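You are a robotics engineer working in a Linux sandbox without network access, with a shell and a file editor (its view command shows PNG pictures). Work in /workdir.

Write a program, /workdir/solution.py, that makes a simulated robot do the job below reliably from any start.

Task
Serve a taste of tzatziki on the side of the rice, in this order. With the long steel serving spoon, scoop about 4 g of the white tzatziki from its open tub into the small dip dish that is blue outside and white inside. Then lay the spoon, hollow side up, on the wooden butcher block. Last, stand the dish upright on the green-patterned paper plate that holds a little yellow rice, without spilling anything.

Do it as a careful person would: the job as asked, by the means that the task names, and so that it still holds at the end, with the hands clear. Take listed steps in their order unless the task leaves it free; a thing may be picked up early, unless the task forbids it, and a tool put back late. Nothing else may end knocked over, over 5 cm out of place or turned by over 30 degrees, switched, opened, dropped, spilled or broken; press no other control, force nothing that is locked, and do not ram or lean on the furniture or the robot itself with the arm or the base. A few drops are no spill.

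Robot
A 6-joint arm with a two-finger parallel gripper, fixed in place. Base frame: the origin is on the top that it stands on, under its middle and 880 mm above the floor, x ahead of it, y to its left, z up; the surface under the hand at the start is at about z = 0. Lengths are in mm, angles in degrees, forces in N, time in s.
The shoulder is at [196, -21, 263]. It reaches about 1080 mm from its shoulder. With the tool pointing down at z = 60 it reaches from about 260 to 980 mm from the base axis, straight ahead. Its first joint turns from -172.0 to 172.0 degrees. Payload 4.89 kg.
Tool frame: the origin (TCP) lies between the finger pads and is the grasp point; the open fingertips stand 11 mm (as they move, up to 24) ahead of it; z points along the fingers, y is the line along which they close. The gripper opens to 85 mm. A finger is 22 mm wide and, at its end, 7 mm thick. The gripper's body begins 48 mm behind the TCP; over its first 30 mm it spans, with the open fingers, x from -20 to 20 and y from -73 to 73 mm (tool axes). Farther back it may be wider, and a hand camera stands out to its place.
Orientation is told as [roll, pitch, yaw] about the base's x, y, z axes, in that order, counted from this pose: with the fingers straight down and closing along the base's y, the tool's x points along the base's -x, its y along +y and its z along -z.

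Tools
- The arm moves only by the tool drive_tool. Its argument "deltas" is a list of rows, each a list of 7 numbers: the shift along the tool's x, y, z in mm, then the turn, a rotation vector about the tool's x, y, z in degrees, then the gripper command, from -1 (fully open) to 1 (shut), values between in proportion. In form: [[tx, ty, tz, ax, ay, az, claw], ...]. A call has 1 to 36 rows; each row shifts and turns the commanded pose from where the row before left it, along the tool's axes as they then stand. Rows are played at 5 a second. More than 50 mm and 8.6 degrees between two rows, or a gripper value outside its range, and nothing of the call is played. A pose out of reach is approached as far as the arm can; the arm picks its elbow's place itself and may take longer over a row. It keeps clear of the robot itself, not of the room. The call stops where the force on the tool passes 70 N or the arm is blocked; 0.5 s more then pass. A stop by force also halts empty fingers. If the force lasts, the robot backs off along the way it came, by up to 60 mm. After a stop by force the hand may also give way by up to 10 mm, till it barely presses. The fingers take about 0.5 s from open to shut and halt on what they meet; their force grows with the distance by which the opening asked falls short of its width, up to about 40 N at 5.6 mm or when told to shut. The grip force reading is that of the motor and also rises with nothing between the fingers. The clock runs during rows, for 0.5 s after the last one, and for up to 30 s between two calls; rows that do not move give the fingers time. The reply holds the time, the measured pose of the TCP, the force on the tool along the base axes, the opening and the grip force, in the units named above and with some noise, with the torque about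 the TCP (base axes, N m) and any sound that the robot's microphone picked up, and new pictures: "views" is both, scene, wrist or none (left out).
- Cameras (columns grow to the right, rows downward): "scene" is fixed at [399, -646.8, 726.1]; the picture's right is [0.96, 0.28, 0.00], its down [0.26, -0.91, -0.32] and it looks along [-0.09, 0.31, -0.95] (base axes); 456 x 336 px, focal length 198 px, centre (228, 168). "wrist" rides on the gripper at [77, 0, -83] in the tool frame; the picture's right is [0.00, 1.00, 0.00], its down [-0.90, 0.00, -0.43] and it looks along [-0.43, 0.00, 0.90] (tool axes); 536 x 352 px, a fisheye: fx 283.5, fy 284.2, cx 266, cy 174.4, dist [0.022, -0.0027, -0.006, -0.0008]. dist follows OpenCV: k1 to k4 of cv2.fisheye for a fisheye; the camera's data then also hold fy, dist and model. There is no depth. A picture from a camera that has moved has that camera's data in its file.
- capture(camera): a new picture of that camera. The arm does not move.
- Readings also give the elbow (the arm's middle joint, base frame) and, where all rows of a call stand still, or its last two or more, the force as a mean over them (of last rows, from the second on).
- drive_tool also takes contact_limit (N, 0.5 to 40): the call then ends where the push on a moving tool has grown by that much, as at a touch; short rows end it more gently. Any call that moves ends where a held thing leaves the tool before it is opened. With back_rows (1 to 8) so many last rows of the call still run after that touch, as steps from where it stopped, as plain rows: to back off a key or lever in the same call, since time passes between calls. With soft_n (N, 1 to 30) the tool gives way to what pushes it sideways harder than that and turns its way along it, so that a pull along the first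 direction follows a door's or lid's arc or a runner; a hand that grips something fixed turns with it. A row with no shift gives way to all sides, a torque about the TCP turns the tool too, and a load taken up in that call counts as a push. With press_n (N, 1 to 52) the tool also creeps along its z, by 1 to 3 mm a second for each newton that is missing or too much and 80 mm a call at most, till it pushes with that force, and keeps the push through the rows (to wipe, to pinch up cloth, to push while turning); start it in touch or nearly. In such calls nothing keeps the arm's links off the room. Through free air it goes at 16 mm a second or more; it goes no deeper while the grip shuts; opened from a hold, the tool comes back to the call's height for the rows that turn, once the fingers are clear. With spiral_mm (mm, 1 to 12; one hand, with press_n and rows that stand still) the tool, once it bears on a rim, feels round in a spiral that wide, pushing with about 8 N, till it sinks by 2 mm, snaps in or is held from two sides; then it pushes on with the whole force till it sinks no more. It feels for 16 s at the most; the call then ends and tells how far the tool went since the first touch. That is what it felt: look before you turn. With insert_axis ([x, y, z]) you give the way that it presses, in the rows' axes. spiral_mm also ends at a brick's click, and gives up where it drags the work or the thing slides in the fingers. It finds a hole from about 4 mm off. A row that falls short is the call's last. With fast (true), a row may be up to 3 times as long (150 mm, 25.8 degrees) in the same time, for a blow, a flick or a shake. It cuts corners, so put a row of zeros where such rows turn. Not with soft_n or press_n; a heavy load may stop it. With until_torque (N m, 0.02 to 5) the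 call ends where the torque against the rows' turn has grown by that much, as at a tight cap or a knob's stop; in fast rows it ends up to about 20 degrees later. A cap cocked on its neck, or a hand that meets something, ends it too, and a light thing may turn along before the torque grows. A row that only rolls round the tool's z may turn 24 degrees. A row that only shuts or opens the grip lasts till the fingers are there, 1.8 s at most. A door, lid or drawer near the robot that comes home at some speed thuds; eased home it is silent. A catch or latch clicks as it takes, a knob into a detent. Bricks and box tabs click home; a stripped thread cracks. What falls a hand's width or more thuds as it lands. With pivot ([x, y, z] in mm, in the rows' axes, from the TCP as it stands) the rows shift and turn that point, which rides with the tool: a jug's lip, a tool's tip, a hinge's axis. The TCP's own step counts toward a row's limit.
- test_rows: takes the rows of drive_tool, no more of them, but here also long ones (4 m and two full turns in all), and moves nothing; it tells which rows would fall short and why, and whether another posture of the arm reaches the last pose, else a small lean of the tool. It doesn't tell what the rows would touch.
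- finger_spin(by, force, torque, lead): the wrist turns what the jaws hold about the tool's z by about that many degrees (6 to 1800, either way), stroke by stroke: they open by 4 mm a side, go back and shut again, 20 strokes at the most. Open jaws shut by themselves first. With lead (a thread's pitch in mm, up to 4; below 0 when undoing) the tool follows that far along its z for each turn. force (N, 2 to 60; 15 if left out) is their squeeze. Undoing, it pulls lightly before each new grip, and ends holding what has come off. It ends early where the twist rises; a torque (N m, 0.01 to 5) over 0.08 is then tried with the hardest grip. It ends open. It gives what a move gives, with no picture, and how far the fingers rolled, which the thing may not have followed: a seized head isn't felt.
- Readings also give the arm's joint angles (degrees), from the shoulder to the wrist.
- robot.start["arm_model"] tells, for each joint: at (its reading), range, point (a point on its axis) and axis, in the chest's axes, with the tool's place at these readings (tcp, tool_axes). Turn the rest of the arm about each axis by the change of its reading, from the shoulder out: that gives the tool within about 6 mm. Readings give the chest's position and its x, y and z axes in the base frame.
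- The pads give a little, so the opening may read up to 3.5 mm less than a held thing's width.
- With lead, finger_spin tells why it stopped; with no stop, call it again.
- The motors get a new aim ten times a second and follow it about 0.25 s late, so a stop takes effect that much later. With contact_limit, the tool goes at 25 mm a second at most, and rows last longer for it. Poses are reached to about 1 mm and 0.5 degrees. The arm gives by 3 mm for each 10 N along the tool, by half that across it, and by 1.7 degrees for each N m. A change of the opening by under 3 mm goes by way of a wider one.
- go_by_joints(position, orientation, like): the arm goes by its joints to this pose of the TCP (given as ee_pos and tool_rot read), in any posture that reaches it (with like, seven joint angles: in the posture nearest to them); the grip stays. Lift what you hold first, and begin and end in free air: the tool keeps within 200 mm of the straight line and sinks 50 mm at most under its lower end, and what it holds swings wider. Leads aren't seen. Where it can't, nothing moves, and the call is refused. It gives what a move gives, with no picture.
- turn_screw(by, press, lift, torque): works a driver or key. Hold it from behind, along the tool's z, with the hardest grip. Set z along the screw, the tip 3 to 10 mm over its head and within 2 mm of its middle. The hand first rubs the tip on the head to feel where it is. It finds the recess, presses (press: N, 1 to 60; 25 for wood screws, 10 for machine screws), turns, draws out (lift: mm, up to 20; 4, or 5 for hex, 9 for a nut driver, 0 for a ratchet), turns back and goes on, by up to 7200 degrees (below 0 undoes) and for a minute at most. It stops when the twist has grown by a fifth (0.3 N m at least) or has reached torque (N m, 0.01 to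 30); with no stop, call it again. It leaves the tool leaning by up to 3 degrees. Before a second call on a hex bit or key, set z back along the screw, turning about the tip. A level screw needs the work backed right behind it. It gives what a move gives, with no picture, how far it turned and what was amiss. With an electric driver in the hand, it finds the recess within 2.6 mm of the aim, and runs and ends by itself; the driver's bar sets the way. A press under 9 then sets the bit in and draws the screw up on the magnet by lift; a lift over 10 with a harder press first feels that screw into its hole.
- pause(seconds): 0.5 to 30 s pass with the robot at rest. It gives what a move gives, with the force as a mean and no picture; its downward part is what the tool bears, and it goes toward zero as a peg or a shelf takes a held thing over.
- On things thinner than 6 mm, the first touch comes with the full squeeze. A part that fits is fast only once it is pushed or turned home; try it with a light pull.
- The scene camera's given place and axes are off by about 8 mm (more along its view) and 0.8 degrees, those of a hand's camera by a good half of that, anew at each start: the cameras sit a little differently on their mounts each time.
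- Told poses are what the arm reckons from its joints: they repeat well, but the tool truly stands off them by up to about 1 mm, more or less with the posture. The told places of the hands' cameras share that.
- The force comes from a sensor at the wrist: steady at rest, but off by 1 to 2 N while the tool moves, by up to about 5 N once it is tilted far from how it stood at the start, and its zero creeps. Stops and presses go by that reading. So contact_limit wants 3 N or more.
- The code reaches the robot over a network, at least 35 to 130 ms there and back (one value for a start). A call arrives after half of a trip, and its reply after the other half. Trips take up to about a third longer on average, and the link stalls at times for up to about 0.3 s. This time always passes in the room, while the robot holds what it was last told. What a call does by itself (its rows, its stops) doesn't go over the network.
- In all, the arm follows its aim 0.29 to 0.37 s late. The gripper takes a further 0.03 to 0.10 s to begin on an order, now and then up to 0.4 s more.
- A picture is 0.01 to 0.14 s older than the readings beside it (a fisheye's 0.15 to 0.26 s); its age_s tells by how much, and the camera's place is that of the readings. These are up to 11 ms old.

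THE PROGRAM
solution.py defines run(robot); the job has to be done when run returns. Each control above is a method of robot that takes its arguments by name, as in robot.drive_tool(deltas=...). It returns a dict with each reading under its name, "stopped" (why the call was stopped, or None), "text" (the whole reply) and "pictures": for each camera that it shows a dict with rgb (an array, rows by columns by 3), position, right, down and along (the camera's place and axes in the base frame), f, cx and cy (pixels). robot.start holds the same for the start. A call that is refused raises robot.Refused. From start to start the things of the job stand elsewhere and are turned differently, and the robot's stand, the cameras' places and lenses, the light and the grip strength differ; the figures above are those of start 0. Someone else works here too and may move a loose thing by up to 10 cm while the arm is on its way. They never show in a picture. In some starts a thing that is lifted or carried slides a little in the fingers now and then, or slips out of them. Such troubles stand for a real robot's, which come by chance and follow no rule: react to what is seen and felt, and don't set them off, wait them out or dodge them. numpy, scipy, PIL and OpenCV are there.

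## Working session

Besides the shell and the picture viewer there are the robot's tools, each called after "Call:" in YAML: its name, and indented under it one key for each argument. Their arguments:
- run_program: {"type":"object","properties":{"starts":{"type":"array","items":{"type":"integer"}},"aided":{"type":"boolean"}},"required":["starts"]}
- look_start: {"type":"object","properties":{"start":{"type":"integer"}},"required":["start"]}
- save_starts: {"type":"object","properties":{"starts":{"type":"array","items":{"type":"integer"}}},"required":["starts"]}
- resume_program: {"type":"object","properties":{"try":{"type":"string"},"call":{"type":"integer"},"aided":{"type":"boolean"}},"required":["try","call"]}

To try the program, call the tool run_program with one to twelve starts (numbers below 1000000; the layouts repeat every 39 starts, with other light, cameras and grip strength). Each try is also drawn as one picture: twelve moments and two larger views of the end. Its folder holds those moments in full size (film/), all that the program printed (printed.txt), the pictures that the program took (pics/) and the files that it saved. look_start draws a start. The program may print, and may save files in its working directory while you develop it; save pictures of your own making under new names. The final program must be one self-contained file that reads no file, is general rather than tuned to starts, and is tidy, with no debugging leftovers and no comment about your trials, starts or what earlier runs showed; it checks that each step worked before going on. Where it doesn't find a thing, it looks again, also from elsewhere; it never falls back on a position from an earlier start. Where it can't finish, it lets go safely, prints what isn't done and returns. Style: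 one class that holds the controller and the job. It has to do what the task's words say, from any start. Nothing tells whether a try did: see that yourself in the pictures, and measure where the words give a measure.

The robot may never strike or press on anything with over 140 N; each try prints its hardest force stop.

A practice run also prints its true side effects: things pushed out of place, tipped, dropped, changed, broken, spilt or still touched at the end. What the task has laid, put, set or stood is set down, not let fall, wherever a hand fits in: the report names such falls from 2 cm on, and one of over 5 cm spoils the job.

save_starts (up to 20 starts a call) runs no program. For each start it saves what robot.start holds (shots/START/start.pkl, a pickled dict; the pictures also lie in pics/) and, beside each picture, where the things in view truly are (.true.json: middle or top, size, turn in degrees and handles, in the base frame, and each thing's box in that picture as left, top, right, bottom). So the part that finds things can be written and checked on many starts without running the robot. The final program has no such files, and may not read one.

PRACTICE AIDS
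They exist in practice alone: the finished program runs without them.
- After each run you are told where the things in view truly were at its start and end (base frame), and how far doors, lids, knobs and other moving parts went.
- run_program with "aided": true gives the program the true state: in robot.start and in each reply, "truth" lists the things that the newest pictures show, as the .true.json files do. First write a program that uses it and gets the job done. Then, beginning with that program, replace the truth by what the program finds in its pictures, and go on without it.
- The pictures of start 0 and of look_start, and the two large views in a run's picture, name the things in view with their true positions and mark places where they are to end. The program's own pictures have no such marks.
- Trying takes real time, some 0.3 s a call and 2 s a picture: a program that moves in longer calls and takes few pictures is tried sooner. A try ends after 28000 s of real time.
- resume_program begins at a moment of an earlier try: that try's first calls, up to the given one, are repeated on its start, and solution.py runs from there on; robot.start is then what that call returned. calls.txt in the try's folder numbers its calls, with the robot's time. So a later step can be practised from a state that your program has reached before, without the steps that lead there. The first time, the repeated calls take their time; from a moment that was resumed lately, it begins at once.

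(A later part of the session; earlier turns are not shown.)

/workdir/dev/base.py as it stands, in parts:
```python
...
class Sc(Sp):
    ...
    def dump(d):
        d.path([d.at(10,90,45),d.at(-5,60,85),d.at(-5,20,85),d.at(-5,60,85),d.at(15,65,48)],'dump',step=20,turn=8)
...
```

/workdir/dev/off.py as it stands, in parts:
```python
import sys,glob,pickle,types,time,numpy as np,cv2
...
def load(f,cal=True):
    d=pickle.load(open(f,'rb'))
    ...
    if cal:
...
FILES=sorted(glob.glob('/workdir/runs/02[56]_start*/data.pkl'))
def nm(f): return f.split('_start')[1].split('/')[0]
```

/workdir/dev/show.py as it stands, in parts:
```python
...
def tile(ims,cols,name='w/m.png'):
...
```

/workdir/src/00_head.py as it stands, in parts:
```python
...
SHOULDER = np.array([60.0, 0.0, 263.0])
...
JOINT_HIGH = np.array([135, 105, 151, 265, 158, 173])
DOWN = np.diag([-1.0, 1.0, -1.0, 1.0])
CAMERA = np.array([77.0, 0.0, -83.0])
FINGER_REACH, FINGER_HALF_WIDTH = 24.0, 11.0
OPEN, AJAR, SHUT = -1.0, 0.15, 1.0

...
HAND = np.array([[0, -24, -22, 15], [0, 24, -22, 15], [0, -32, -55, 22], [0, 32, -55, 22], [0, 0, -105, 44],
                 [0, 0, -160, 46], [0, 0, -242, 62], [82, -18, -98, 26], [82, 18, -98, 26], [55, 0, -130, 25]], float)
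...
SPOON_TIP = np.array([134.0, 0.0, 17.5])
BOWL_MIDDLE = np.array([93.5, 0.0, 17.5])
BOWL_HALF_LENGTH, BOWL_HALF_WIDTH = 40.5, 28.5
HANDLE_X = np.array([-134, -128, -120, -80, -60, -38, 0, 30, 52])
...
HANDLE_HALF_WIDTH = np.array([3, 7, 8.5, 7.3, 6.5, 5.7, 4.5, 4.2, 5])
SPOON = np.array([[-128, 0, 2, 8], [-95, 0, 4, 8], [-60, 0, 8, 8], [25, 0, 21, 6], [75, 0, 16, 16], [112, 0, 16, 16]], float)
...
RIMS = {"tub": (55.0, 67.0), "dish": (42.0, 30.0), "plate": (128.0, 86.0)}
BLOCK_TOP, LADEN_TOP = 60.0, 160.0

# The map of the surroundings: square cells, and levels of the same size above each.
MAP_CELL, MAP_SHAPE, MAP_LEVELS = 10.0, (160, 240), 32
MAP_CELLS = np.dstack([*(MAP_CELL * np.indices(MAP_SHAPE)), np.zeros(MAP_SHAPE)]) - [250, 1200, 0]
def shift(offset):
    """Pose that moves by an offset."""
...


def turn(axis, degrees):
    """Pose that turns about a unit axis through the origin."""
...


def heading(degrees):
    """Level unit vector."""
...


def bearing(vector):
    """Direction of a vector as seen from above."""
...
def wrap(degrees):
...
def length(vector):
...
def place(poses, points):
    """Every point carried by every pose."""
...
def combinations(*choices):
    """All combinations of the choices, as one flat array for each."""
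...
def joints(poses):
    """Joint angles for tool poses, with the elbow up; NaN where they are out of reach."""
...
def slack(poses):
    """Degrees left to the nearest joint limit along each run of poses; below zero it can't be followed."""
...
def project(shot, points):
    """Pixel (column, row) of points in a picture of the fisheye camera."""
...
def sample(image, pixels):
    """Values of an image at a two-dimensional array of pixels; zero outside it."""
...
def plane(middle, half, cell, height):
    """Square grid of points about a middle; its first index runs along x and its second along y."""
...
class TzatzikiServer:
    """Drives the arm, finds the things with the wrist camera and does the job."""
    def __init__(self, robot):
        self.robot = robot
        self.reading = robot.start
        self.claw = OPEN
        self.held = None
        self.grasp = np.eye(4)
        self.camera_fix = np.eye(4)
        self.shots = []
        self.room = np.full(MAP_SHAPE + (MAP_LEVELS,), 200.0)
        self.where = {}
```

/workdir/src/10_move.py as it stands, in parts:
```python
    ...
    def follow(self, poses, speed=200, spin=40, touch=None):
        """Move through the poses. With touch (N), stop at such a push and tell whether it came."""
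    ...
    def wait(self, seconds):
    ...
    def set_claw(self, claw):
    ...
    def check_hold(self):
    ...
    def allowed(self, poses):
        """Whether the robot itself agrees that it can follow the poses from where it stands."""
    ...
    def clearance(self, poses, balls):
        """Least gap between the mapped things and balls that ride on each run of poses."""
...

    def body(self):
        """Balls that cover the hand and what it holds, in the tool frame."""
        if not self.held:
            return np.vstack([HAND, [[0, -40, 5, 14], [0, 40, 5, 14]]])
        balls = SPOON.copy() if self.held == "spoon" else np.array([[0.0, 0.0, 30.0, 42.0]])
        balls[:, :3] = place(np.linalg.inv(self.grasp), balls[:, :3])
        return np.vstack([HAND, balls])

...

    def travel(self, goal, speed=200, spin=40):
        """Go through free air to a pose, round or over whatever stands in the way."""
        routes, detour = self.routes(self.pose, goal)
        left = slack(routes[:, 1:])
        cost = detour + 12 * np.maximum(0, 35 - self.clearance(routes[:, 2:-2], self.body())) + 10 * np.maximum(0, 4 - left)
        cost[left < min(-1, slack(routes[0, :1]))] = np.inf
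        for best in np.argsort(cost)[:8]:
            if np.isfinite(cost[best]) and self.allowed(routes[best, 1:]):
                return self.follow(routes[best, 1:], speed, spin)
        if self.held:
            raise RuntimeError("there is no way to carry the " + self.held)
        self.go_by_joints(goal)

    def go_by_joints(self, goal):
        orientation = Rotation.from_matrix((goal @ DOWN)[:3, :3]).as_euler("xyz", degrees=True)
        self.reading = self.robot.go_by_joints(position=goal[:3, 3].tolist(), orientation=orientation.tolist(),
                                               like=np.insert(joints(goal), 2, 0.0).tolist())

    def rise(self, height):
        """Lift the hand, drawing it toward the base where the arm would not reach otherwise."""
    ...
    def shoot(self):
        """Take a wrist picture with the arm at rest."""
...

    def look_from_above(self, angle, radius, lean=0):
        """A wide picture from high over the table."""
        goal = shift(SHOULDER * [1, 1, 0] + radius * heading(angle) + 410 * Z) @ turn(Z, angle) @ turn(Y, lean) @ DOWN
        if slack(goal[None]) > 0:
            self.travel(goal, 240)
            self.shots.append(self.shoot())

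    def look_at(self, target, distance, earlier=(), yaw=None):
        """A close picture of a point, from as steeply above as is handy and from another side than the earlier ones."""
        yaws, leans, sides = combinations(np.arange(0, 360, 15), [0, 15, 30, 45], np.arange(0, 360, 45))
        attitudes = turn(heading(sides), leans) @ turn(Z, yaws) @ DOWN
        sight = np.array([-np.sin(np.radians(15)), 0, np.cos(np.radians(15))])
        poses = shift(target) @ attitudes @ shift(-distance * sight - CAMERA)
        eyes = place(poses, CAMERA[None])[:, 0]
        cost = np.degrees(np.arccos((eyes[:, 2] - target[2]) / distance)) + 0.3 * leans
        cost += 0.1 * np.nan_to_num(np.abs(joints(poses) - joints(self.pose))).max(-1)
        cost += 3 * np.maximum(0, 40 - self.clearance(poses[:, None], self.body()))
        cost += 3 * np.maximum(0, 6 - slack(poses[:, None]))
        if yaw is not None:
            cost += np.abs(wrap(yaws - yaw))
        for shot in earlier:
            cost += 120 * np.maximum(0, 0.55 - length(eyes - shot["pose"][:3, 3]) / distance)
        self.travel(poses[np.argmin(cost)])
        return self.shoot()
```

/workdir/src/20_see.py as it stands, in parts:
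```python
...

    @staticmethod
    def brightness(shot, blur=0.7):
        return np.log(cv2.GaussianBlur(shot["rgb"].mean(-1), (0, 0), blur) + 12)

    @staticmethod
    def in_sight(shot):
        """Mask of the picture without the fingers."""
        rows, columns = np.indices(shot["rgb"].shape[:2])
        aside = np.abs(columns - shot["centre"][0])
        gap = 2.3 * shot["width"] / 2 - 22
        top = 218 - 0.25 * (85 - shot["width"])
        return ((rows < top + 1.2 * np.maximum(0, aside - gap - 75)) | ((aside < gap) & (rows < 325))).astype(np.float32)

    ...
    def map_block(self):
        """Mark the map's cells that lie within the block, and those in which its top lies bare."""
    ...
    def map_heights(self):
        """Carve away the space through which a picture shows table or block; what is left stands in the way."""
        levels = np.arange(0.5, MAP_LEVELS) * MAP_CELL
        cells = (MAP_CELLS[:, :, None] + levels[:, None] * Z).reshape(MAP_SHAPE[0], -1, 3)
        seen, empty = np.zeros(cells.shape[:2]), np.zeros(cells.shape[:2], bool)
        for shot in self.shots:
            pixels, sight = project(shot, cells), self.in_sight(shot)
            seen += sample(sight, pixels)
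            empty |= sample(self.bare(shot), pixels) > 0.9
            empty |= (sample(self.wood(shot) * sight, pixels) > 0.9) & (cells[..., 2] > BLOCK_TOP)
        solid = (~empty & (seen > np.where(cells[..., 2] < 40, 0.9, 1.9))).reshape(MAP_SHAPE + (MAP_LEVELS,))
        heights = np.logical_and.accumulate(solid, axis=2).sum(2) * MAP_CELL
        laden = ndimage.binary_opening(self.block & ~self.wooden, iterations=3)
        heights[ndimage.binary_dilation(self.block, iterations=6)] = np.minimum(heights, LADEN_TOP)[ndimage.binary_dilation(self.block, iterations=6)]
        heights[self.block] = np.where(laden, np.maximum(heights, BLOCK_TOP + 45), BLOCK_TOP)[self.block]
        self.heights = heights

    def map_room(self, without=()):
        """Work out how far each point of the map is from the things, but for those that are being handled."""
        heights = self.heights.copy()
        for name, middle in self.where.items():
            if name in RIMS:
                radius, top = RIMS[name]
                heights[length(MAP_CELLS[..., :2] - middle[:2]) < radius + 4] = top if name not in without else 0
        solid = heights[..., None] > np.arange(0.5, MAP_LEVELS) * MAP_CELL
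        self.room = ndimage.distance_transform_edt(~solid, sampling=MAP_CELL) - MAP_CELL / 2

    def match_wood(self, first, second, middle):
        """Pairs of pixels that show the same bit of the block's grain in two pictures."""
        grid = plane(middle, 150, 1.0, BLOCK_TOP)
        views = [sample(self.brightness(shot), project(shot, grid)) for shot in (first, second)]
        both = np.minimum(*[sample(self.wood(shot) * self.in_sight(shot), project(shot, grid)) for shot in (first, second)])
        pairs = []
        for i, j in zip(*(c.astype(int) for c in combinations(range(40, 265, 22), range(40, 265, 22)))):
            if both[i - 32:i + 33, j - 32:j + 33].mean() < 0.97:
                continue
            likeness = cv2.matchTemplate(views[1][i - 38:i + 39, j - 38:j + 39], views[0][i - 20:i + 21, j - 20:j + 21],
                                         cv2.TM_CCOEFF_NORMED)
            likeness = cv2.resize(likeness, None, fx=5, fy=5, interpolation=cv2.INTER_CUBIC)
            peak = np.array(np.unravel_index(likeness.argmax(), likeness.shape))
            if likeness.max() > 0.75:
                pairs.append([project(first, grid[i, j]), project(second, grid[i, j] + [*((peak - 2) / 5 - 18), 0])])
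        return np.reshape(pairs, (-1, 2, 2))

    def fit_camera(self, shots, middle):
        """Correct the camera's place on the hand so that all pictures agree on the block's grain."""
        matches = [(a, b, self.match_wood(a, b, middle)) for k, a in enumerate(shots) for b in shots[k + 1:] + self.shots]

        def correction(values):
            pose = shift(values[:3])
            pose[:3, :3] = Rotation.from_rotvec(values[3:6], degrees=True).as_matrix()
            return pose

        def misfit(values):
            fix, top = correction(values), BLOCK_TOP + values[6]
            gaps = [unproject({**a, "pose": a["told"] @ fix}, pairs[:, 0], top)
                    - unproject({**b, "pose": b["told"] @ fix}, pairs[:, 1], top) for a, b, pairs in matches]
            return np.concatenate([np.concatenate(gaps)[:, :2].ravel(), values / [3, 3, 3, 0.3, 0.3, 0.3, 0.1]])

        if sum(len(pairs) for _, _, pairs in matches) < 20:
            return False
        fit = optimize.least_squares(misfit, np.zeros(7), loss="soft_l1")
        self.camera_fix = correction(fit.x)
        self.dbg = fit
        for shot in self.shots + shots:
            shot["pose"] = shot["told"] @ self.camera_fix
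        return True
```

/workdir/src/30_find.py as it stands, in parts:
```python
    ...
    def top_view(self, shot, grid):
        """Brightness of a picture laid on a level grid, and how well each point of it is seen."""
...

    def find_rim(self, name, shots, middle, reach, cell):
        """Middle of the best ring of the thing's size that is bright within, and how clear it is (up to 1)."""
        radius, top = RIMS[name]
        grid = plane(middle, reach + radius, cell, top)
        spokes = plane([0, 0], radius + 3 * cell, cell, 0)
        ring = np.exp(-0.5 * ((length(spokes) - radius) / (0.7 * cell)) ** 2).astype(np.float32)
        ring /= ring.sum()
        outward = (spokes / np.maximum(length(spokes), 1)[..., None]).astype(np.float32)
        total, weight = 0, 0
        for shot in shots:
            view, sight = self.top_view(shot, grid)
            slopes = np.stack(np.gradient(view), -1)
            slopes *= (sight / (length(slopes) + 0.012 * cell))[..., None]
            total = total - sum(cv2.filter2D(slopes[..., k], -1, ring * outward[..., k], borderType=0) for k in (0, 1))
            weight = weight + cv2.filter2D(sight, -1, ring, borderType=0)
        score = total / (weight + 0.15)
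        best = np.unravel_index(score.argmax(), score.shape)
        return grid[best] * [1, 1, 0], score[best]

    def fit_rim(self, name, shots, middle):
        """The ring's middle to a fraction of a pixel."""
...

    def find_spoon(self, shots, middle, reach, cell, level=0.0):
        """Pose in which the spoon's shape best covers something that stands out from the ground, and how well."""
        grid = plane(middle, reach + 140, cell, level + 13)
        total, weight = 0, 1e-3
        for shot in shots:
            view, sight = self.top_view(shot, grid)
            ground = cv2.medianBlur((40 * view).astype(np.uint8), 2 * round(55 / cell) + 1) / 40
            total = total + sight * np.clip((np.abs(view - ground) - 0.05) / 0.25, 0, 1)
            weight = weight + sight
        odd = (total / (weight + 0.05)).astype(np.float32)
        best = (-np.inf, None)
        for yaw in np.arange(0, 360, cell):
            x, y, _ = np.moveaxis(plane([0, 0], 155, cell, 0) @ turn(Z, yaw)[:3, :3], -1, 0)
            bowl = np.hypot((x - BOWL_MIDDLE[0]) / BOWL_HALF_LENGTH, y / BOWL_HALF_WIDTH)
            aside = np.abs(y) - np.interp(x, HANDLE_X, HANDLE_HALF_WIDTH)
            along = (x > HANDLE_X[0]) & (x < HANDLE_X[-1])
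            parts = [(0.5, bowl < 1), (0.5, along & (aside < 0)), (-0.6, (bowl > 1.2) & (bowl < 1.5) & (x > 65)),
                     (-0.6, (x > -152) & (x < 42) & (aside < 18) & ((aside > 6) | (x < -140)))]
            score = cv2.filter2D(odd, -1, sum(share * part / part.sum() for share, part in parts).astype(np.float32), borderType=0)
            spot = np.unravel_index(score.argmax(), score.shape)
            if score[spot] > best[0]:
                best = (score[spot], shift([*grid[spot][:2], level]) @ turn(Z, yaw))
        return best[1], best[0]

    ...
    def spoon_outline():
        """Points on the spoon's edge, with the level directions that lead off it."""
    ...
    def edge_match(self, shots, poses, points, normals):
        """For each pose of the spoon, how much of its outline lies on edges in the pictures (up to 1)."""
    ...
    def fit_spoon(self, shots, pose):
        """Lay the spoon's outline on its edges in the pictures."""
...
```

```bash
cd /workdir; python - <<'E'
s=open('src/30_find.py').read()
a=s.index('    def find_spoon'); b=s.index('    @staticmethod\n    def spoon_outline')
s=s[:a]+'''    def find_spoon(self, shots, middle, reach, cell, level=0.0, skip=()):
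        """Pose in which the spoon's shape best covers a colourless thing that stands out, and how well (up to 1)."""
        grid = plane(middle, reach + 140, cell, level + 13)
        odd, steel, weight = 0, 0, 0.05
        for shot in shots:
            view, sight = self.top_view(shot, grid)
            pixels = project(shot, grid)
            tint = sample(np.ptp(np.log(cv2.GaussianBlur(shot["rgb"], (0, 0), 1.0) + 25), axis=-1), pixels)
            grey = np.clip((0.6 - tint) / 0.3, 0, 1)
            if level:
                unlike = grey
            else:
                ground = cv2.medianBlur((40 * view).astype(np.uint8), 2 * round(55 / cell) + 1) / 40
                unlike = np.maximum(np.clip((np.abs(view - ground) - 0.05) / 0.25, 0, 1), 1 - grey)
            odd, steel, weight = odd + sight * unlike, steel + sight * unlike * grey, weight + sight
        odd, steel = (odd / weight).astype(np.float32), (steel / weight).astype(np.float32)
        possible = length(grid[..., :2] - SHOULDER[:2]) < 1180
        for spot in skip:
            possible &= length(grid[..., :2] - spot[:2]) > 70

        def mean(image, part):
            return cv2.filter2D(image, -1, (part / part.sum()).astype(np.float32), borderType=0)

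        best = (None, -1.0)
        for yaw in np.arange(0, 360, cell):
            x, y, _ = np.moveaxis(plane([0, 0], 155, cell, 0) @ turn(Z, yaw)[:3, :3], -1, 0)
            out = np.hypot((x - BOWL_MIDDLE[0]) / BOWL_HALF_LENGTH, y / BOWL_HALF_WIDTH)
            aside = np.abs(y) - np.interp(x, HANDLE_X, HANDLE_HALF_WIDTH)
            bowl = mean(steel, out < 1) - mean(odd, (out > 1.2) & (out < 1.5) & (x > 65))
            handle = (mean(steel, (x > HANDLE_X[0]) & (x < HANDLE_X[-1]) & (aside < 0))
                      - mean(odd, (x > -152) & (x < 42) & (aside < 18) & ((aside > 6) | (x < -140))))
            score = possible * np.sqrt(np.maximum(bowl, 0) * np.maximum(handle, 0))
            spot = np.unravel_index(score.argmax(), score.shape)
            if score[spot] > best[1]:
                best = (shift([*grid[spot][:2], level]) @ turn(Z, yaw), score[spot])
        return best

'''+s[b:]
s+='''    def refit_grasp(self, shot):
        """Correct how the spoon sits in the fingers, where it may have slid or tipped."""
        points, normals = self.spoon_outline()
        ahead = points[:, 0] > 20
        pinch = shift(self.grasp[:3, 3] + 12 * self.grasp[:3, 2])
        spoon, moved = self.pose @ np.linalg.inv(self.grasp), np.zeros(3)
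        for span in ((12, 12, 1.5), (1.5, 1.2, 0.8)):
            changes = moved + np.column_stack(combinations(*(np.linspace(-s, s, n) for s, n in zip(span, (17, 33, 5)))))
            slips = pinch @ turn(Y, changes[:, 1]) @ turn(Z, changes[:, 2]) @ np.linalg.inv(pinch) @ shift(changes[:, :1] * X)
            score = self.edge_match([shot], spoon @ slips, points[ahead], normals[ahead])
            best = np.argmax(score - 0.006 * length(changes))
            moved = changes[best]
        self.grasp = np.linalg.inv(slips[best]) @ self.grasp
        self.dbg = (moved, score[best])

    def find_rice(self, shots, plate):
        """Points of the plate's floor on which rice lies."""
        grid = plane(plate, 92, 2.0, BLOCK_TOP + 6)
        yellow, weight = 0, 1e-3
        for shot in shots:
            sight = self.top_view(shot, grid)[1]
            red, green, blue = np.moveaxis(sample(shot["rgb"], project(shot, grid)), -1, 0)
            yellow, weight = yellow + sight * (np.minimum(red, green) > 1.35 * blue + 8), weight + sight
        return grid[(yellow > 0.45 * weight) & (length(grid[..., :2] - plate[:2]) < 90)]

'''
open('src/30_find.py','w').write(s)

s=open('src/10_move.py').read()
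a=s.index('    def travel(self'); b=s.index('    def go_by_joints')
s=s[:a]+'''    def route(self, run):
        """The best way through free air to the start of a run that the arm can then follow, if there is one."""
        routes, detour = self.routes(self.pose, run[0])
        left = slack(routes[:, 1:])
        gap = self.clearance(routes[:, 2:-2], self.body())
        cost = detour + 12 * np.maximum(0, 30 - gap) + 10 * np.maximum(0, 4 - left)
        cost[left < min(-1, slack(routes[0, :1]))] = np.inf
        for best in np.argsort(cost)[:4]:
            if np.isfinite(cost[best]) and self.allowed(np.concatenate([routes[best, 1:], run])):
                return routes[best, 1:]
        return None

    def strain(self, runs, balls):
        """Cost of each run of tool poses for coming near joint limits or things; infinite out of reach."""
        left = slack(runs)
        cost = 3 * np.maximum(0, 14 - left) + 3 * np.maximum(0, 25 - self.clearance(runs, balls))
        return np.where(left < 0, np.inf, cost)

    def approach(self, runs, cost, speed=200, spin=40):
        """Go to the start of the cheapest run that can be reached and followed, and tell which it is."""
        cost = cost + 0.06 * np.nan_to_num(np.abs(joints(runs[:, 0]) - joints(self.pose))).max(-1)
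        order = [best for best in np.argsort(cost)[:25] if np.isfinite(cost[best])]
        for best in order:
            way = self.route(runs[best])
            if way is not None:
                self.follow(way, speed, spin)
                return best
        if self.held or not order:
            raise RuntimeError("there is no way to the next pose")
        self.go_by_joints(runs[order[0], 0])
        return order[0]

'''+s[b:]
a=s.index('    def look_from_above')
s=s[:a]+'''    def look_from_above(self, angle, radius, lean=0):
        """Add a wide picture from high over the table."""
        goal = shift(SHOULDER * [1, 1, 0] + radius * heading(angle) + 410 * Z) @ turn(Z, angle) @ turn(Y, lean) @ DOWN
        if slack(goal[None]) > 0:
            self.approach(goal[None, None], np.zeros(1), 240)
            self.shots.append(self.shoot())

    def look_at(self, target, distance, earlier=(), yaw=None):
        """A close picture of a point, from as steeply above as is handy and from another side than the earlier ones."""
        if self.held == "spoon":
            yaws, leans, sides = combinations(np.arange(0, 360, 15), [5, 20], [-0.42, 0.42])
            attitudes = turn(Z, yaws) @ turn(Y, leans) @ self.grasp
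            sights = np.column_stack([-0.2 + 0 * sides, sides, 1 + 0 * sides])
        else:
            yaws, leans, sides = combinations(np.arange(0, 360, 15), [0, 15, 30, 45], np.arange(0, 360, 45))
            attitudes = turn(heading(sides), leans) @ turn(Z, yaws) @ DOWN
            sights = np.array([[-0.27, 0, 1]])
        attitudes[:, :3, 3] = 0
        poses = shift(target) @ attitudes @ shift(-distance * sights / length(sights)[:, None] - CAMERA)
        eyes = place(poses, CAMERA[None])[:, 0]
        cost = self.strain(poses[:, None], self.body() + [0, 0, 0, 15]) + 0.3 * leans
        cost += np.degrees(np.arccos(np.clip((eyes[:, 2] - target[2]) / distance, -1, 1)))
        if yaw is not None:
            cost += np.abs(wrap(yaws - yaw))
        for shot in earlier:
            cost += 120 * np.maximum(0, 0.55 - length(eyes - shot["pose"][:3, 3]) / distance)
        self.approach(poses[:, None], cost)
        return self.shoot()

'''
open('src/10_move.py','w').write(s)

s=open('src/20_see.py').read()
s=s.replace('''        heights[ndimage.binary_dilation(self.block, iterations=6)] = np.minimum(heights, LADEN_TOP)[ndimage.binary_dilation(self.block, iterations=6)]
''','''        heights = np.where(ndimage.binary_dilation(self.block, iterations=6), np.minimum(heights, LADEN_TOP), heights)
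''').replace('''        self.heights = heights
''','''        heights[(np.abs(MAP_CELLS[..., :2]) <= STAND_HALF).all(-1)] = STAND_TOP
        heights[length(MAP_CELLS[..., :2] - SHOULDER[:2]) < COLUMN_RADIUS] = MAP_LEVELS * MAP_CELL
        self.heights = heights
''')
a=s.index('    def map_room'); b=s.index('    def match_wood')
s=s[:a]+'''    def map_room(self, without=None):
        """Work out how far each point of the map is from the things, but for the one that is being handled."""
        self.relief = self.heights.copy()
        for name, (radius, top) in RIMS.items():
            if name in self.where and name != without:
                self.relief[length(MAP_CELLS[..., :2] - self.where[name][:2]) < radius + 2] = top
        solid = self.relief[..., None] > np.arange(0.5, MAP_LEVELS) * MAP_CELL
        self.room = ndimage.distance_transform_edt(~solid, sampling=MAP_CELL) - MAP_CELL / 2

    def erase(self, points, radius, level=0.0):
        """Take a thing that has been found out of the carved map."""
        near = (length(MAP_CELLS[..., None, :2] - points[:, :2]) < radius).any(-1)
        self.heights[near] = np.where(self.block, BLOCK_TOP, 0.0)[near]

'''.replace(', level=0.0','')+s[b:]
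open('src/20_see.py','w').write(s)
s=open('src/00_head.py').read()
s=s.replace('DOWN = np.diag','STAND_HALF, STAND_TOP, COLUMN_RADIUS = np.array([160, 140]), 80.0, 100.0\nDOWN = np.diag')
s=s.replace('OPEN, AJAR, SHUT = -1.0, 0.15, 1.0','OPEN, SHUT = -1.0, 1.0')
s=s.replace('''
# The map of the''','''
# Scooping: the spoon's pitch in the tub and on the way, and how far past the tub's middle its tip goes in.
DIP_PITCH, CARRY_PITCH, DIP_AHEAD = 37.0, 15.0, 25.0

# The map of the''')
open('src/00_head.py','w').write(s)
E
cat > src/40_plan.py <<'E'
    # ---------------------------------------------------------------- ways of doing each step

    @staticmethod
    def handle_grasps(along, lean, flip):
        """Tool poses in the spoon's frame that take the handle by its edges, the fingertips just off the ground."""
        sin, cos = np.sin(np.radians(lean)), np.cos(np.radians(lean))
        x = along - FINGER_REACH * sin + FINGER_HALF_WIDTH * cos * np.sign(sin)
        z = 2.5 + FINGER_REACH * cos + FINGER_HALF_WIDTH * np.abs(sin)
        return shift(np.column_stack([x, 0 * x, z])) @ turn(Y, -lean) @ turn(Z, 180 + flip) @ DOWN

    @staticmethod
    def rim_grasps(points, outward, lean, overlap, flip):
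        """Tool poses that pinch a flaring wall at points of its rim, leaning as the wall does."""
        attitudes = turn(Z, outward) @ turn(Y, lean) @ turn(Z, 90 + flip) @ DOWN
        return shift(points) @ attitudes @ shift((overlap - FINGER_REACH) * Z)

    @staticmethod
    def descents(poses, height=70):
        """Runs that come down on the poses, the last stretch along the fingers."""
        near = poses @ shift(-22 * Z)
        return np.stack([shift(height * Z) @ poses @ shift(-35 * Z), near, poses], -3)

    @staticmethod
    def scoop_runs(tub, headings, tip_height):
        """Poses of the spoon: over the tub, at its mouth, dipped, just out of the paste, and levelled."""
        ahead = np.array([0, 0, 0, 0, 5]) + DIP_AHEAD
        heights = [125, 75, tip_height, 55, 90]
        pitches = [CARRY_PITCH, DIP_PITCH, DIP_PITCH, DIP_PITCH, CARRY_PITCH]
        run = shift(np.column_stack([ahead, 0 * ahead, heights])) @ turn(Y, pitches) @ shift(-SPOON_TIP)
        return shift(tub) @ turn(Z, headings)[..., None, :, :] @ run

    @staticmethod
    def pour_runs(dish, headings, sides):
        """Poses of the spoon from over the dish until it hangs in it, tipped toward a side (0 is over its tip)."""
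        down = heading(sides) * [BOWL_HALF_LENGTH, BOWL_HALF_WIDTH, 0]
        lips = BOWL_MIDDLE + down / length(down)[..., None] * [BOWL_HALF_LENGTH, BOWL_HALF_WIDTH, 0]
        axes, back = heading(sides + 90), -3 * heading(sides)
        steps = [shift(12 * X + 120 * Z) @ turn(Y, CARRY_PITCH), shift(8 * X + 62 * Z) @ turn(Y, CARRY_PITCH + 8),
                 shift(40 * Z) @ turn(axes, 40), shift(back + 28 * Z) @ turn(axes, 60), shift(back + 22 * Z) @ turn(axes, 78)]
        return np.stack([shift(dish) @ turn(Z, headings) @ step @ shift(-lips) for step in steps], -3)

    def scoop_choices(self, grasp):
        headings = np.arange(0, 360, 5.0)
        runs = self.scoop_runs(self.where["tub"], headings, 25) @ grasp
        return headings, runs, self.strain(runs, self.carried(grasp, SPOON[:3]))

    def pour_choices(self, grasp):
        headings, sides = combinations(np.arange(0, 360, 10), [0, -20, 20, -35, 35, -50, 50, -62, 62])
        runs = self.pour_runs(self.where["dish"], headings, sides) @ grasp
        return (headings, sides), runs, self.strain(runs, self.carried(grasp, SPOON[:3])) + 0.3 * np.abs(sides)

    @staticmethod
    def resting_places(free, level, stride):
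        """Poses of the spoon on the free cells of the map, and how much room each leaves round it."""
        margins = ndimage.distance_transform_edt(free, sampling=MAP_CELL) - MAP_CELL / 2
        spots = MAP_CELLS[::stride, ::stride][margins[::stride, ::stride] > 30] + level * Z
        spoons = (shift(spots)[:, None] @ turn(Z, np.arange(0, 360, 15))).reshape(-1, 4, 4)
        cells = (place(spoons, SPOON[:, :3]) - MAP_CELLS[0, 0])[..., :2] / MAP_CELL
        margin = (ndimage.map_coordinates(margins, np.moveaxis(cells, -1, 0), order=1) - [8, 8, 8, 8, 26, 22]).min(-1)
        return spoons[margin > 8], margin[margin > 8]

    def lay_choices(self, grasp):
        spoons, margin = self.resting_places(self.free_wood, BLOCK_TOP, 3)
        runs = self.descents(spoons @ grasp)
        return spoons, runs, self.strain(runs, HAND[2:]) + np.maximum(0, 70 - margin)

    def working_grasps(self):
        """Grasps of the handle, and what it costs to scoop, pour and lay the spoon down with each."""
        along, lean = combinations([-10, -30], [45, 38, 30, 20, 10])
        grasps = self.handle_grasps(along, lean, 0)
        cost = [sum(choices(grasp)[-1].min(initial=np.inf) for choices in (self.scoop_choices, self.pour_choices, self.lay_choices))
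                for grasp in grasps]
        return grasps, np.array(cost) + (45 - lean) + 0.5 * np.abs(along + 10)

    def fetching_grasps(self):
        """Grasps that serve to move the spoon to a better place, how wide to open for each, and their cost."""
        along, lean, flip = combinations([-60, -35, -10, 15, 30], np.arange(-45, 46, 15), [0, 180])
        around, side = combinations([-100, -80, -55, 0, 55, 80, 100], [0, 180])
        rim = BOWL_MIDDLE + heading(around) * [BOWL_HALF_LENGTH, BOWL_HALF_WIDTH, 0]
        outward = bearing(heading(around) / [BOWL_HALF_LENGTH, BOWL_HALF_WIDTH, 1])
        grasps = np.concatenate([self.handle_grasps(along, lean, flip), self.rim_grasps(rim, outward, 42, 9, side)])
        widths = np.concatenate([np.full(len(along), 36.0), np.full(len(around), 12.0)])
        return grasps, widths, np.concatenate([0.3 * np.abs(along), 60 + 0.3 * np.abs(np.abs(around) - 90)])

    def table_cells(self, spoon):
        """Bare cells of the map that lie between things standing on the table, and so on the table too."""
        corners = np.vstack([MAP_CELLS[self.block], place(spoon, SPOON[:, :3]), *self.where.values(), np.zeros(3)])
        hull = cv2.convexHull(((corners - MAP_CELLS[0, 0])[:, 1::-1] / MAP_CELL).round().astype(np.int32))
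        table = ndimage.binary_dilation(cv2.fillPoly(np.zeros(MAP_SHAPE, np.uint8), [hull], 1), iterations=2)
        return table & ~ndimage.binary_opening(self.relief > 0, np.ones((2, 2)))

    def plan_fetch(self, spoon, working, working_cost):
        """Grasp, opening and new place for a spoon that can't be taken for scooping where it lies."""
        grasps, widths, cost = self.fetching_grasps()
        cost = cost + self.strain(self.descents(spoon @ grasps), HAND[2:])
        places, margin = self.resting_places(self.table_cells(spoon), 0.0, 3)
        gain = 0.1 * length(places[:, :3, 3] - spoon[:3, 3]) + np.maximum(0, 45 - margin)
        gain += 0.15 * np.abs(wrap(bearing(places[:, :3, 0]) - bearing(spoon[:3, 0])))
        near = np.argsort(gain)[:3000]
        places, gain = places[near], gain[near]
        gain += np.min([c + self.strain(self.descents(places @ g), HAND[2:] + [0, 0, 0, 10])
                        for g, c in zip(working, working_cost)], axis=0)
        best = (np.inf,)
        for k in np.argsort(cost)[:20]:
            total = cost[k] + gain + self.strain(self.descents(places @ grasps[k]), HAND[2:])
            total += 0.1 * np.nan_to_num(np.abs(joints(places @ grasps[k]) - joints(spoon @ grasps[k]))).max(-1)
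            if total.min(initial=np.inf) < best[0]:
                best = (total.min(), grasps[k], widths[k], places[total.argmin()])
        if len(best) == 1:
            raise RuntimeError("the spoon lies out of reach")
        return best[1:]

    def dish_grasps(self):
        outward, flip = combinations(np.arange(0, 360, 10), [0, 180])
        radius, top = RIMS["dish"]
        return self.rim_grasps((radius - 1.5) * heading(outward) + top * Z, outward, DISH_FLARE, 14, flip)

    def stand_choices(self, grasp, rice):
        """Ways to stand the dish on the plate's floor, well beside the rice and with the fingers clear of both."""
        plate = self.where["plate"]
        offset, direction, yaw = combinations([22, 30, 38], np.arange(0, 360, 15), np.arange(0, 360, 15))
        spots = plate + offset[:, None] * heading(direction) + (BLOCK_TOP + 2) * Z
        poses = shift(spots) @ turn(Z, yaw) @ grasp
        runs = self.descents(poses, 60)
        fingers = place(poses, np.array([[0, -16, 20], [0, 16, 20]]))
        cost = self.strain(runs, HAND[2:])
        cost += 4 * np.maximum(0, 52 - length(spots[:, None, :2] - rice[:, :2]).min(-1, initial=99))
        cost += 2 * np.maximum(0, 20 - length(fingers[..., None, :2] - rice[:, :2]).min((-1, -2), initial=99))
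        cost += 2 * np.maximum(0, length(fingers[..., :2] - plate[:2]).max(-1) - 72)
        return spots, runs, cost

E
cat > src/50_job.py <<'E'
    # ---------------------------------------------------------------- finding the things

    def survey(self):
        """Look over the table, calibrate the camera on the block, and map what stands where."""
        side = 1 if bearing(self.pose[:3, 3] - SHOULDER) < 0 else -1
        self.shots = []
        for angle in (-62, 0, 62):
            self.look_from_above(side * angle, 490, 15)
        for angle in (31, -31, 100, -85):
            if self.map_block():
                break
            self.look_from_above(angle, 700)
        if not self.map_block():
            raise RuntimeError("the butcher block is not to be seen")
        toward = bearing(MAP_CELLS[self.block].mean(0) - SHOULDER)
        for angle in (36, 0, -36):
            self.look_from_above(toward + side * angle, 760)
        self.map_block()
        middle = MAP_CELLS.reshape(-1, 3)[ndimage.distance_transform_edt(self.free_wood).argmax()] + BLOCK_TOP * Z
        close = []
        for yaw, distance in ((-100, 290), (-35, 230), (35, 300), (100, 250)):
            close.append(self.look_at(middle, distance, close[-2:], bearing(middle - SHOULDER) + yaw))
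        if not self.fit_camera(close, middle):
            raise RuntimeError("the block's grain is not to be made out")
        self.shots += close
        self.map_block()
        self.map_heights()
        self.map_room()

    def look_again(self, attempt):
        """Add wide pictures from new places, for a thing that has not been found."""
        toward = bearing(MAP_CELLS[self.block].mean(0) - SHOULDER)
        first = len(self.shots)
        for angle in np.array([-60, -20, 20, 60]) + 13 * (attempt % 3 - 1):
            self.look_from_above(toward + angle, *((740, 0) if attempt % 2 else (520, 15)))
        return self.shots[first:]

    def locate(self, name):
        """Find the tub, the dish or the plate, make sure of it from two sides, and return those pictures."""
        radius, top = RIMS[name]
        wide, guess, skip = self.shots, self.where.get(name), []
        for attempt in range(6):
            if guess is None:
                guess = self.find_rim(name, wide, MAP_CELLS[self.block].mean(0), 800, 3.0, skip)[0]
            shots, middle = [], guess
            for _ in range(2):
                shots.append(self.look_at(middle + top * Z, 200 + radius, shots))
                middle, score = self.find_rim(name, shots[-1:], middle, 130, 1.5)
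            middle, score = self.find_rim(name, shots, middle, 20, 1.5)
            if score > 0.4:
                self.where[name] = self.fit_rim(name, shots, middle)
                return shots
            skip.append(guess)
            guess = None
            if attempt % 2 == 0:
                wide = self.look_again(attempt // 2)
        raise RuntimeError(f"the {name} is not to be found")

    def track(self, name, shot):
        """Update a round thing's place from one picture; tell how far it has moved."""
        before = self.where[name]
        middle, score = self.find_rim(name, [shot], before, 12, 1.5)
        if score < 0.3:
            middle, score = self.find_rim(name, [shot], before, 130, 1.5)
        if score < 0.3:
            self.locate(name)
            return np.inf
        self.where[name] = self.fit_rim(name, [shot], middle)
        self.dbg = score
        return length(self.where[name] - before)

    def locate_spoon(self):
        """Find the lying spoon and make sure of its pose from two sides."""
        wide, guess, skip = self.shots, self.spoon, []
        for attempt in range(8):
            if guess is None:
                middle = MAP_CELLS[self.block].mean(0)
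                guess = max(self.find_spoon(wide, middle, 850, 5.0, 0.0, skip),
                            self.find_spoon(wide, middle, 300, 5.0, BLOCK_TOP, skip), key=lambda found: found[1])[0]
            shots, pose, level = [], guess, guess[2, 3]
            for _ in range(2):
                shots.append(self.look_at(pose[:3, 3] + 12 * Z, 300, shots))
                pose, cover = self.find_spoon(shots, pose[:3, 3], 130, 3.0, level)
            pose, edges = self.fit_spoon(shots, pose)
            self.dbg = (cover, edges)
            if cover > 0.25 and edges > 0.33:
                self.spoon = pose
                self.shots += shots
                return
            skip.append(guess[:3, 3])
            guess = None
            if attempt % 3 == 1 or self.spoon is not None:
                wide, self.spoon = self.look_again(attempt), None
        raise RuntimeError("the spoon is not to be found")

    def spoon_stays(self, shot):
        """Whether the spoon still lies where it was found."""
        pose, edges = self.fit_spoon([shot], self.spoon)
        self.dbg = (edges, length(pose[:3, 3] - self.spoon[:3, 3]))
        return edges > 0.3 and length(place(pose, SPOON[:, :3]) - place(self.spoon, SPOON[:, :3])).max() < 7

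    def remap(self):
        """Carve the map anew and take the things of the job out of it, since their places are known."""
        self.map_heights()
        for name, middle in self.where.items():
            self.erase(middle[None], RIMS[name][0] + 12)
        self.erase(place(self.spoon, np.linspace(-130, 130, 14)[:, None] * X), 48)
        self.map_room()

    # ---------------------------------------------------------------- taking and setting down

    def take(self, name, run, width):
        """From the start of a run, come down with the fingers that far apart, grip and lift."""
        self.set_claw(1 - 2 * width / 85)
        self.follow(run[1], 80, touch=None)
        self.follow(run[2], 25, touch=10)
        self.set_claw(SHUT)
        self.held, gripped = name, self.pose
        self.check_hold()
        self.follow(shift(20 * Z) @ gripped, 30)
        return gripped

    def set_down(self, run):
        """From the start of a run, lower the held thing until it rests, let go and draw the hand back."""
        self.follow(shift(14 * Z) @ run[2], 70)
        self.follow(shift(-4 * Z) @ run[2], 12, touch=4)
        width, self.held = self.reading["width"], None
        self.set_claw(1 - 2 * (width + (22 if width > 6 else 12)) / 85)
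        self.follow(self.pose @ shift(-26 * Z), 40)
        self.rise(60)

    def take_spoon(self):
        """Get the spoon into the hand, held for scooping; move it first if it lies badly for that."""
        for _ in range(6):
            self.locate_spoon()
            self.remap()
            grasps, cost = self.working_grasps()
            runs = self.descents(self.spoon @ grasps)
            direct = cost + self.strain(runs, HAND[2:])
            self.dbg = (cost, direct)
            if direct.min() < cost.min() + 60:
                best, width, better = self.approach(runs, direct), 36, None
                run = runs[best]
            else:
                grasp, width, better = self.plan_fetch(self.spoon, grasps, cost)
                run = self.descents(self.spoon @ grasp)
                self.approach(run[None], np.zeros(1))
            if not self.spoon_stays(self.shoot()):
                continue
            self.grasp = np.linalg.inv(self.spoon) @ self.take("spoon", run, width)
            if better is None:
                self.rise(50)
                self.refit_grasp(self.shoot())
                return
            run = self.descents(better @ self.grasp)
            run[0] = shift(25 * Z) @ run[2]
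            self.approach(run[None, ::2], np.zeros(1), 100, 30)
            self.set_down(run)
            self.spoon = better
        raise RuntimeError("the spoon could not be taken")

    # ---------------------------------------------------------------- the three steps

    def scoop(self, tip_height):
        for _ in range(4):
            self.map_room("tub")
            headings, runs, cost = self.scoop_choices(self.grasp)
            best = self.approach(runs, cost)
            shot = self.shoot()
            self.refit_grasp(shot)
            if self.track("tub", shot) < 10:
                break
        run = self.scoop_runs(self.where["tub"], headings[best], tip_height) @ self.grasp
        self.follow(run[1], 60)
        self.follow(run[2], 40)
        self.follow(run[3:], 50)
        self.shoot()
        self.wait(8)
        self.shoot()

    def pour(self):
        for _ in range(4):
            self.map_room()
            (headings, sides), runs, cost = self.pour_choices(self.grasp)
            best = self.approach(runs, cost, 110, 25)
            shot = self.shoot()
            self.refit_grasp(shot)
            if self.track("dish", shot) < 10:
                break
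        run = self.pour_runs(self.where["dish"], headings[best], sides[best]) @ self.grasp
        self.dbg = (headings[best], sides[best])
        self.follow(run[1:], 45, 25)
        self.wait(6)
        self.follow(run[3::-1], 70, 35)
        self.shoot()
        self.locate("dish")

    def dose(self):
        if self.held != "spoon":
            self.take_spoon()
        self.scoop(29)
        self.pour()

    def lay_spoon(self):
        """Lay the spoon on the bare part of the block and see that it lies there."""
        if self.held != "spoon":
            self.take_spoon()
        self.map_room()
        spoons, runs, cost = self.lay_choices(self.grasp)
        best = self.approach(runs, cost, 150)
        self.refit_grasp(self.shoot())
        self.set_down(self.descents(spoons[best] @ self.grasp))
        self.spoon = spoons[best]
        self.set_claw(OPEN)
        self.locate_spoon()
        if self.spoon[2, 3] != BLOCK_TOP:
            raise RuntimeError("the spoon is not on the block")

    def stand_dish(self):
        """Pinch the dish's rim, stand it on the plate beside the rice and see that it stands there."""
        rice = self.find_rice(self.locate("plate"), self.where["plate"])
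        grasps = self.dish_grasps()
        self.map_room()
        ends = np.array([self.stand_choices(grasp, rice)[-1].min() for grasp in grasps[:2]])
        for _ in range(4):
            self.locate("dish")
            self.map_room("dish")
            runs = self.descents(shift(self.where["dish"]) @ grasps)
            best = self.approach(runs, self.strain(runs, HAND) + np.tile(ends, len(grasps) // 2))
            if self.track("dish", self.shoot()) < 4:
                break
        run = self.descents(shift(self.where["dish"]) @ grasps[best])
        self.grasp = shift(-self.where["dish"]) @ self.take("dish", run, 24)
        self.shoot()
        spots, runs, cost = self.stand_choices(self.grasp, rice)
        best = self.approach(runs, cost, 110, 25)
        self.shoot()
        self.set_down(runs[best])
        self.set_claw(OPEN)
        self.look_at(spots[best], 260)

    def serve(self):
        self.survey()
        for name in RIMS:
            self.shots += self.locate(name)
        self.dose()
        self.lay_spoon()
        self.stand_dish()


def run(robot):
    TzatzikiServer(robot).serve()
E
python - <<'E'
s=open('src/10_move.py').read()
a=s.index('    def body(self)'); b=s.index('    @staticmethod\n    def routes')
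s=s[:a]+'''    @staticmethod
    def carried(grasp, balls):
        """Balls that cover the hand and a thing held in this grasp, in the tool frame."""
        return np.vstack([HAND, np.column_stack([place(np.linalg.inv(grasp), balls[:, :3]), balls[:, 3]])])

    def body(self):
        """Balls that cover the hand as it is now."""
        if self.held:
            return self.carried(self.grasp, SPOON if self.held == "spoon" else DISH)
        return np.vstack([HAND, [[0, -40, 5, 14], [0, 40, 5, 14]]])

'''+s[b:]
open('src/10_move.py','w').write(s)
s=open('src/00_head.py').read()
s=s.replace('BLOCK_TOP, LADEN_TOP','DISH, DISH_FLARE = np.array([[0.0, 0.0, 36.0, 42.0]]), 25.0\nBLOCK_TOP, LADEN_TOP').replace('        self.where = {}\n','        self.where = {}\n        self.spoon = None\n')
open('src/00_head.py','w').write(s)
s=open('src/30_find.py').read()
s=s.replace("def find_rim(self, name, shots, middle, reach, cell):","def find_rim(self, name, shots, middle, reach, cell, skip=()):").replace("        score = total / (weight + 0.15)\n","        score = total / (weight + 0.15) * (length(grid[..., :2] - middle[:2]) <= reach)\n        for spot in skip:\n            score[length(grid[..., :2] - spot[:2]) < 25] = 0\n")
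open('src/30_find.py','w').write(s)
E
cat > dev/trace.py <<'E'


# ---- development only
import functools, pickle, time as _time, traceback
LOG=[]; _depth=[]
def _short(v):
    if isinstance(v,np.ndarray):
        if v.shape==(4,4): return '<%.0f %.0f %.0f|%.0f>'%(*v[:3,3],bearing(v[:3,0]))
        return str(np.round(v,1).tolist()) if v.size<=12 else ''
    if isinstance(v,(tuple,list)): return '('+','.join(_short(x) for x in v[:4])+')'
    if isinstance(v,(float,np.floating)): return '%.2f'%v
    return '' if isinstance(v,dict) or v is None else str(v)
def _wrap(name):
    f=getattr(TzatzikiServer,name)
    @functools.wraps(f)
    def g(self,*a,**k):
        _depth.append(name); self.dbg=None
        try:
            r=f(self,*a,**k)
        except Exception as e:
            print(self.reading['t'],name,'!!',repr(e)[:150],file=_out,flush=True); raise
        finally: _depth.pop()
        if name=='shoot': LOG.append(dict(tag='/'.join(_depth),t=self.reading['t'],shot={**r,'rgb':r['rgb'].astype(np.uint8)},tool=self.pose,grasp=self.grasp.copy(),where=dict(self.where),spoon=self.spoon,held=self.held))
        else: print(self.reading['t'],' '*len(_depth)+name,_short([x for x in a if isinstance(x,(str,int,float))]),'->',_short(r),_short(self.dbg) if name!='fit_camera' else _short(self.dbg.x),'w',self.reading['width'],(self.reading['stopped'] or '')[:50],file=_out,flush=True)
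        self.dbg=None
        return r
    setattr(TzatzikiServer,name,g)
for _n in TRACE: _wrap(_n)
def run(robot):
    global _out
    _out=open('trace.txt','w'); s=TzatzikiServer(robot)
    try: s.serve()
    except Exception: print(traceback.format_exc()[-700:])
    finally:
        pickle.dump(dict(log=LOG,heights=getattr(s,'heights',None),fix=s.camera_fix),open('log.pkl','wb')); _out.close()
E
cat > dev/build.sh <<'E'
cd /workdir
(cat src/*.py; echo; echo "TRACE=[n for n in 'shoot fit_camera locate locate_spoon track spoon_stays refit_grasp take set_down take_spoon plan_fetch scoop pour go_by_joints look_again weigh_load weigh_dish dip'.split() if hasattr(TzatzikiServer,n)]"; cat $1 dev/trace.py </dev/null) > solution.py
python -c "import ast;ast.parse(open('solution.py').read())"
E
sh dev/build.sh
cat > /tmp/a.py <<'E'
exec(open('dev/off.py').read())
for f in FILES:
    s,d=load(f); s.shots+=d['cal']; s.map_block(); mid=MAP_CELLS[s.block].mean(0); out='%3s'%nm(f)
    tr=d['spoon_true']; T=shift([*tr['centre'][:2],0])@turn(Z,tr['yaw'])
    P,sc=s.find_spoon(s.shots,mid,850,5.0); P1,sc1=s.find_spoon(s.shots,mid,850,5.0,0,[T[:3,3],T[:3,3]+70*T[:3,0],T[:3,3]-70*T[:3,0],T[:3,3]+140*T[:3,0],T[:3,3]+190*T[:3,0]]); scb=s.find_spoon(s.shots,mid,300,5.0,60.)[1]
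    P2,sc2=s.find_spoon(d['spoon'],T[:3,3]+[40,30,0],130,3.0); P3,sc3=s.fit_spoon(d['spoon'],P2)
    Pf,scf=s.find_spoon(d['tub'],np.array(d['tub_true']['centre']),200,3.0); scf2=s.fit_spoon(d['tub'],Pf)[1]
    out+=' err %4.0f %.2f other %.2f blk %.2f close %.2f %.2f err %.1f false %.2f %.2f'%(length(P[:3,3]-T[:3,3]),sc,sc1,scb,sc2,sc3,length(P3[:3,3]-T[:3,3]),scf,scf2)
    s.spoon=T; s.where={k:np.array(d[k+'_true']['centre'])*[1,1,0] for k in RIMS}; s.shots+=d['tub']+d['dish']+d['plate']+d['spoon']; t=time.time(); s.remap()
    G,c=s.working_grasps(); di=c+s.strain(s.descents(T@G),HAND[2:]); out+=' | work %.0f (%d) direct %.0f (%d)'%(c.min(),c.argmin(),di.min(),di.argmin())
    if di.min()>c.min()+60:
        try: g,w,b=s.plan_fetch(T,G,c); out+=' fetch w%d g%s to %s %.0f'%(w,g[:3,3].round(),(b[:2,3]-T[:2,3]).round(),wrap(bearing(b[:3,0])-tr['yaw']))
        except RuntimeError as e: out+=str(e)
    print(out,round(time.time()-t,1))
E
python /tmp/a.py
```

```text
  1 err    6 0.45 other 0.38 blk 0.50 close 0.51 0.51 err 1.3 false 0.41 0.25 | work 6 (0) direct 13 (0) 3.8
 37 err  491 0.37 other 0.37 blk 0.56 close 0.64 0.48 err 0.8 false 0.37 0.26 | work 26 (5) direct inf (0) fetch w12 g[ 85. -38.  29.] to [-83.  86.] 50 3.9
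 39 err    3 0.42 other 0.31 blk 0.49 close 0.57 0.50 err 0.4 false 0.44 0.26 | work 20 (0) direct inf (0) fetch w36 g[-14.   0.  29.] to [-7. 82.] 163 3.9
 40 err  605 0.40 other 0.40 blk 0.46 close 0.47 0.47 err 1.3 false 0.39 0.24 | work 11 (0) direct 18 (0) 4.1
 42 err    7 0.48 other 0.28 blk 0.53 close 0.57 0.51 err 3.2 false 0.40 0.23 | work 24 (5) direct 59 (5) 4.0
 43 err    6 0.41 other 0.33 blk 0.48 close 0.43 0.43 err 1.2 false 0.40 0.25 | work 13 (0) direct inf (0) fetch w12 g[ 85. -38.  29.] to [-104.  -58.] 51 3.8
 48 err 1146 0.37 other 0.37 blk 0.46 close 0.53 0.45 err 0.8 false 0.43 0.18 | work 18 (0) direct 18 (0) 3.1
 49 err    1 0.39 other 0.35 blk 0.46 close 0.47 0.46 err 1.3 false 0.36 0.27 | work 15 (0) direct 32 (0) 3.2
 52 err    4 0.45 other 0.35 blk 0.46 close 0.48 0.51 err 1.3 false 0.36 0.29 | work 0 (0) direct 0 (0) 3.9
 53 err    0 0.44 other 0.36 blk 0.46 close 0.45 0.45 err 0.9 false 0.34 0.22 | work 9 (0) direct 9 (0) 3.8
 58 err    2 0.35 other 0.31 blk 0.48 close 0.48 0.48 err 0.3 false 0.35 0.32 | work 15 (0) direct inf (0) fetch w12 g[ 85. -38.  29.] to [-23. 114.] 49 3.4
 59 err    3 0.48 other 0.42 blk 0.46 close 0.60 0.51 err 3.4 false 0.39 0.18 | work 10 (0) direct 10 (0) 2.8
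 65 err    3 0.64 other 0.37 blk 0.46 close 0.67 0.56 err 2.0 false 0.41 0.25 | work 14 (0) direct 14 (0) 3.0
 73 err    9 0.42 other 0.33 blk 0.48 close 0.55 0.51 err 3.0 false 0.41 0.27 | work 17 (0) direct inf (0) fetch w36 g[39.  0. 27.] to [-297. -142.] 44 3.6
```

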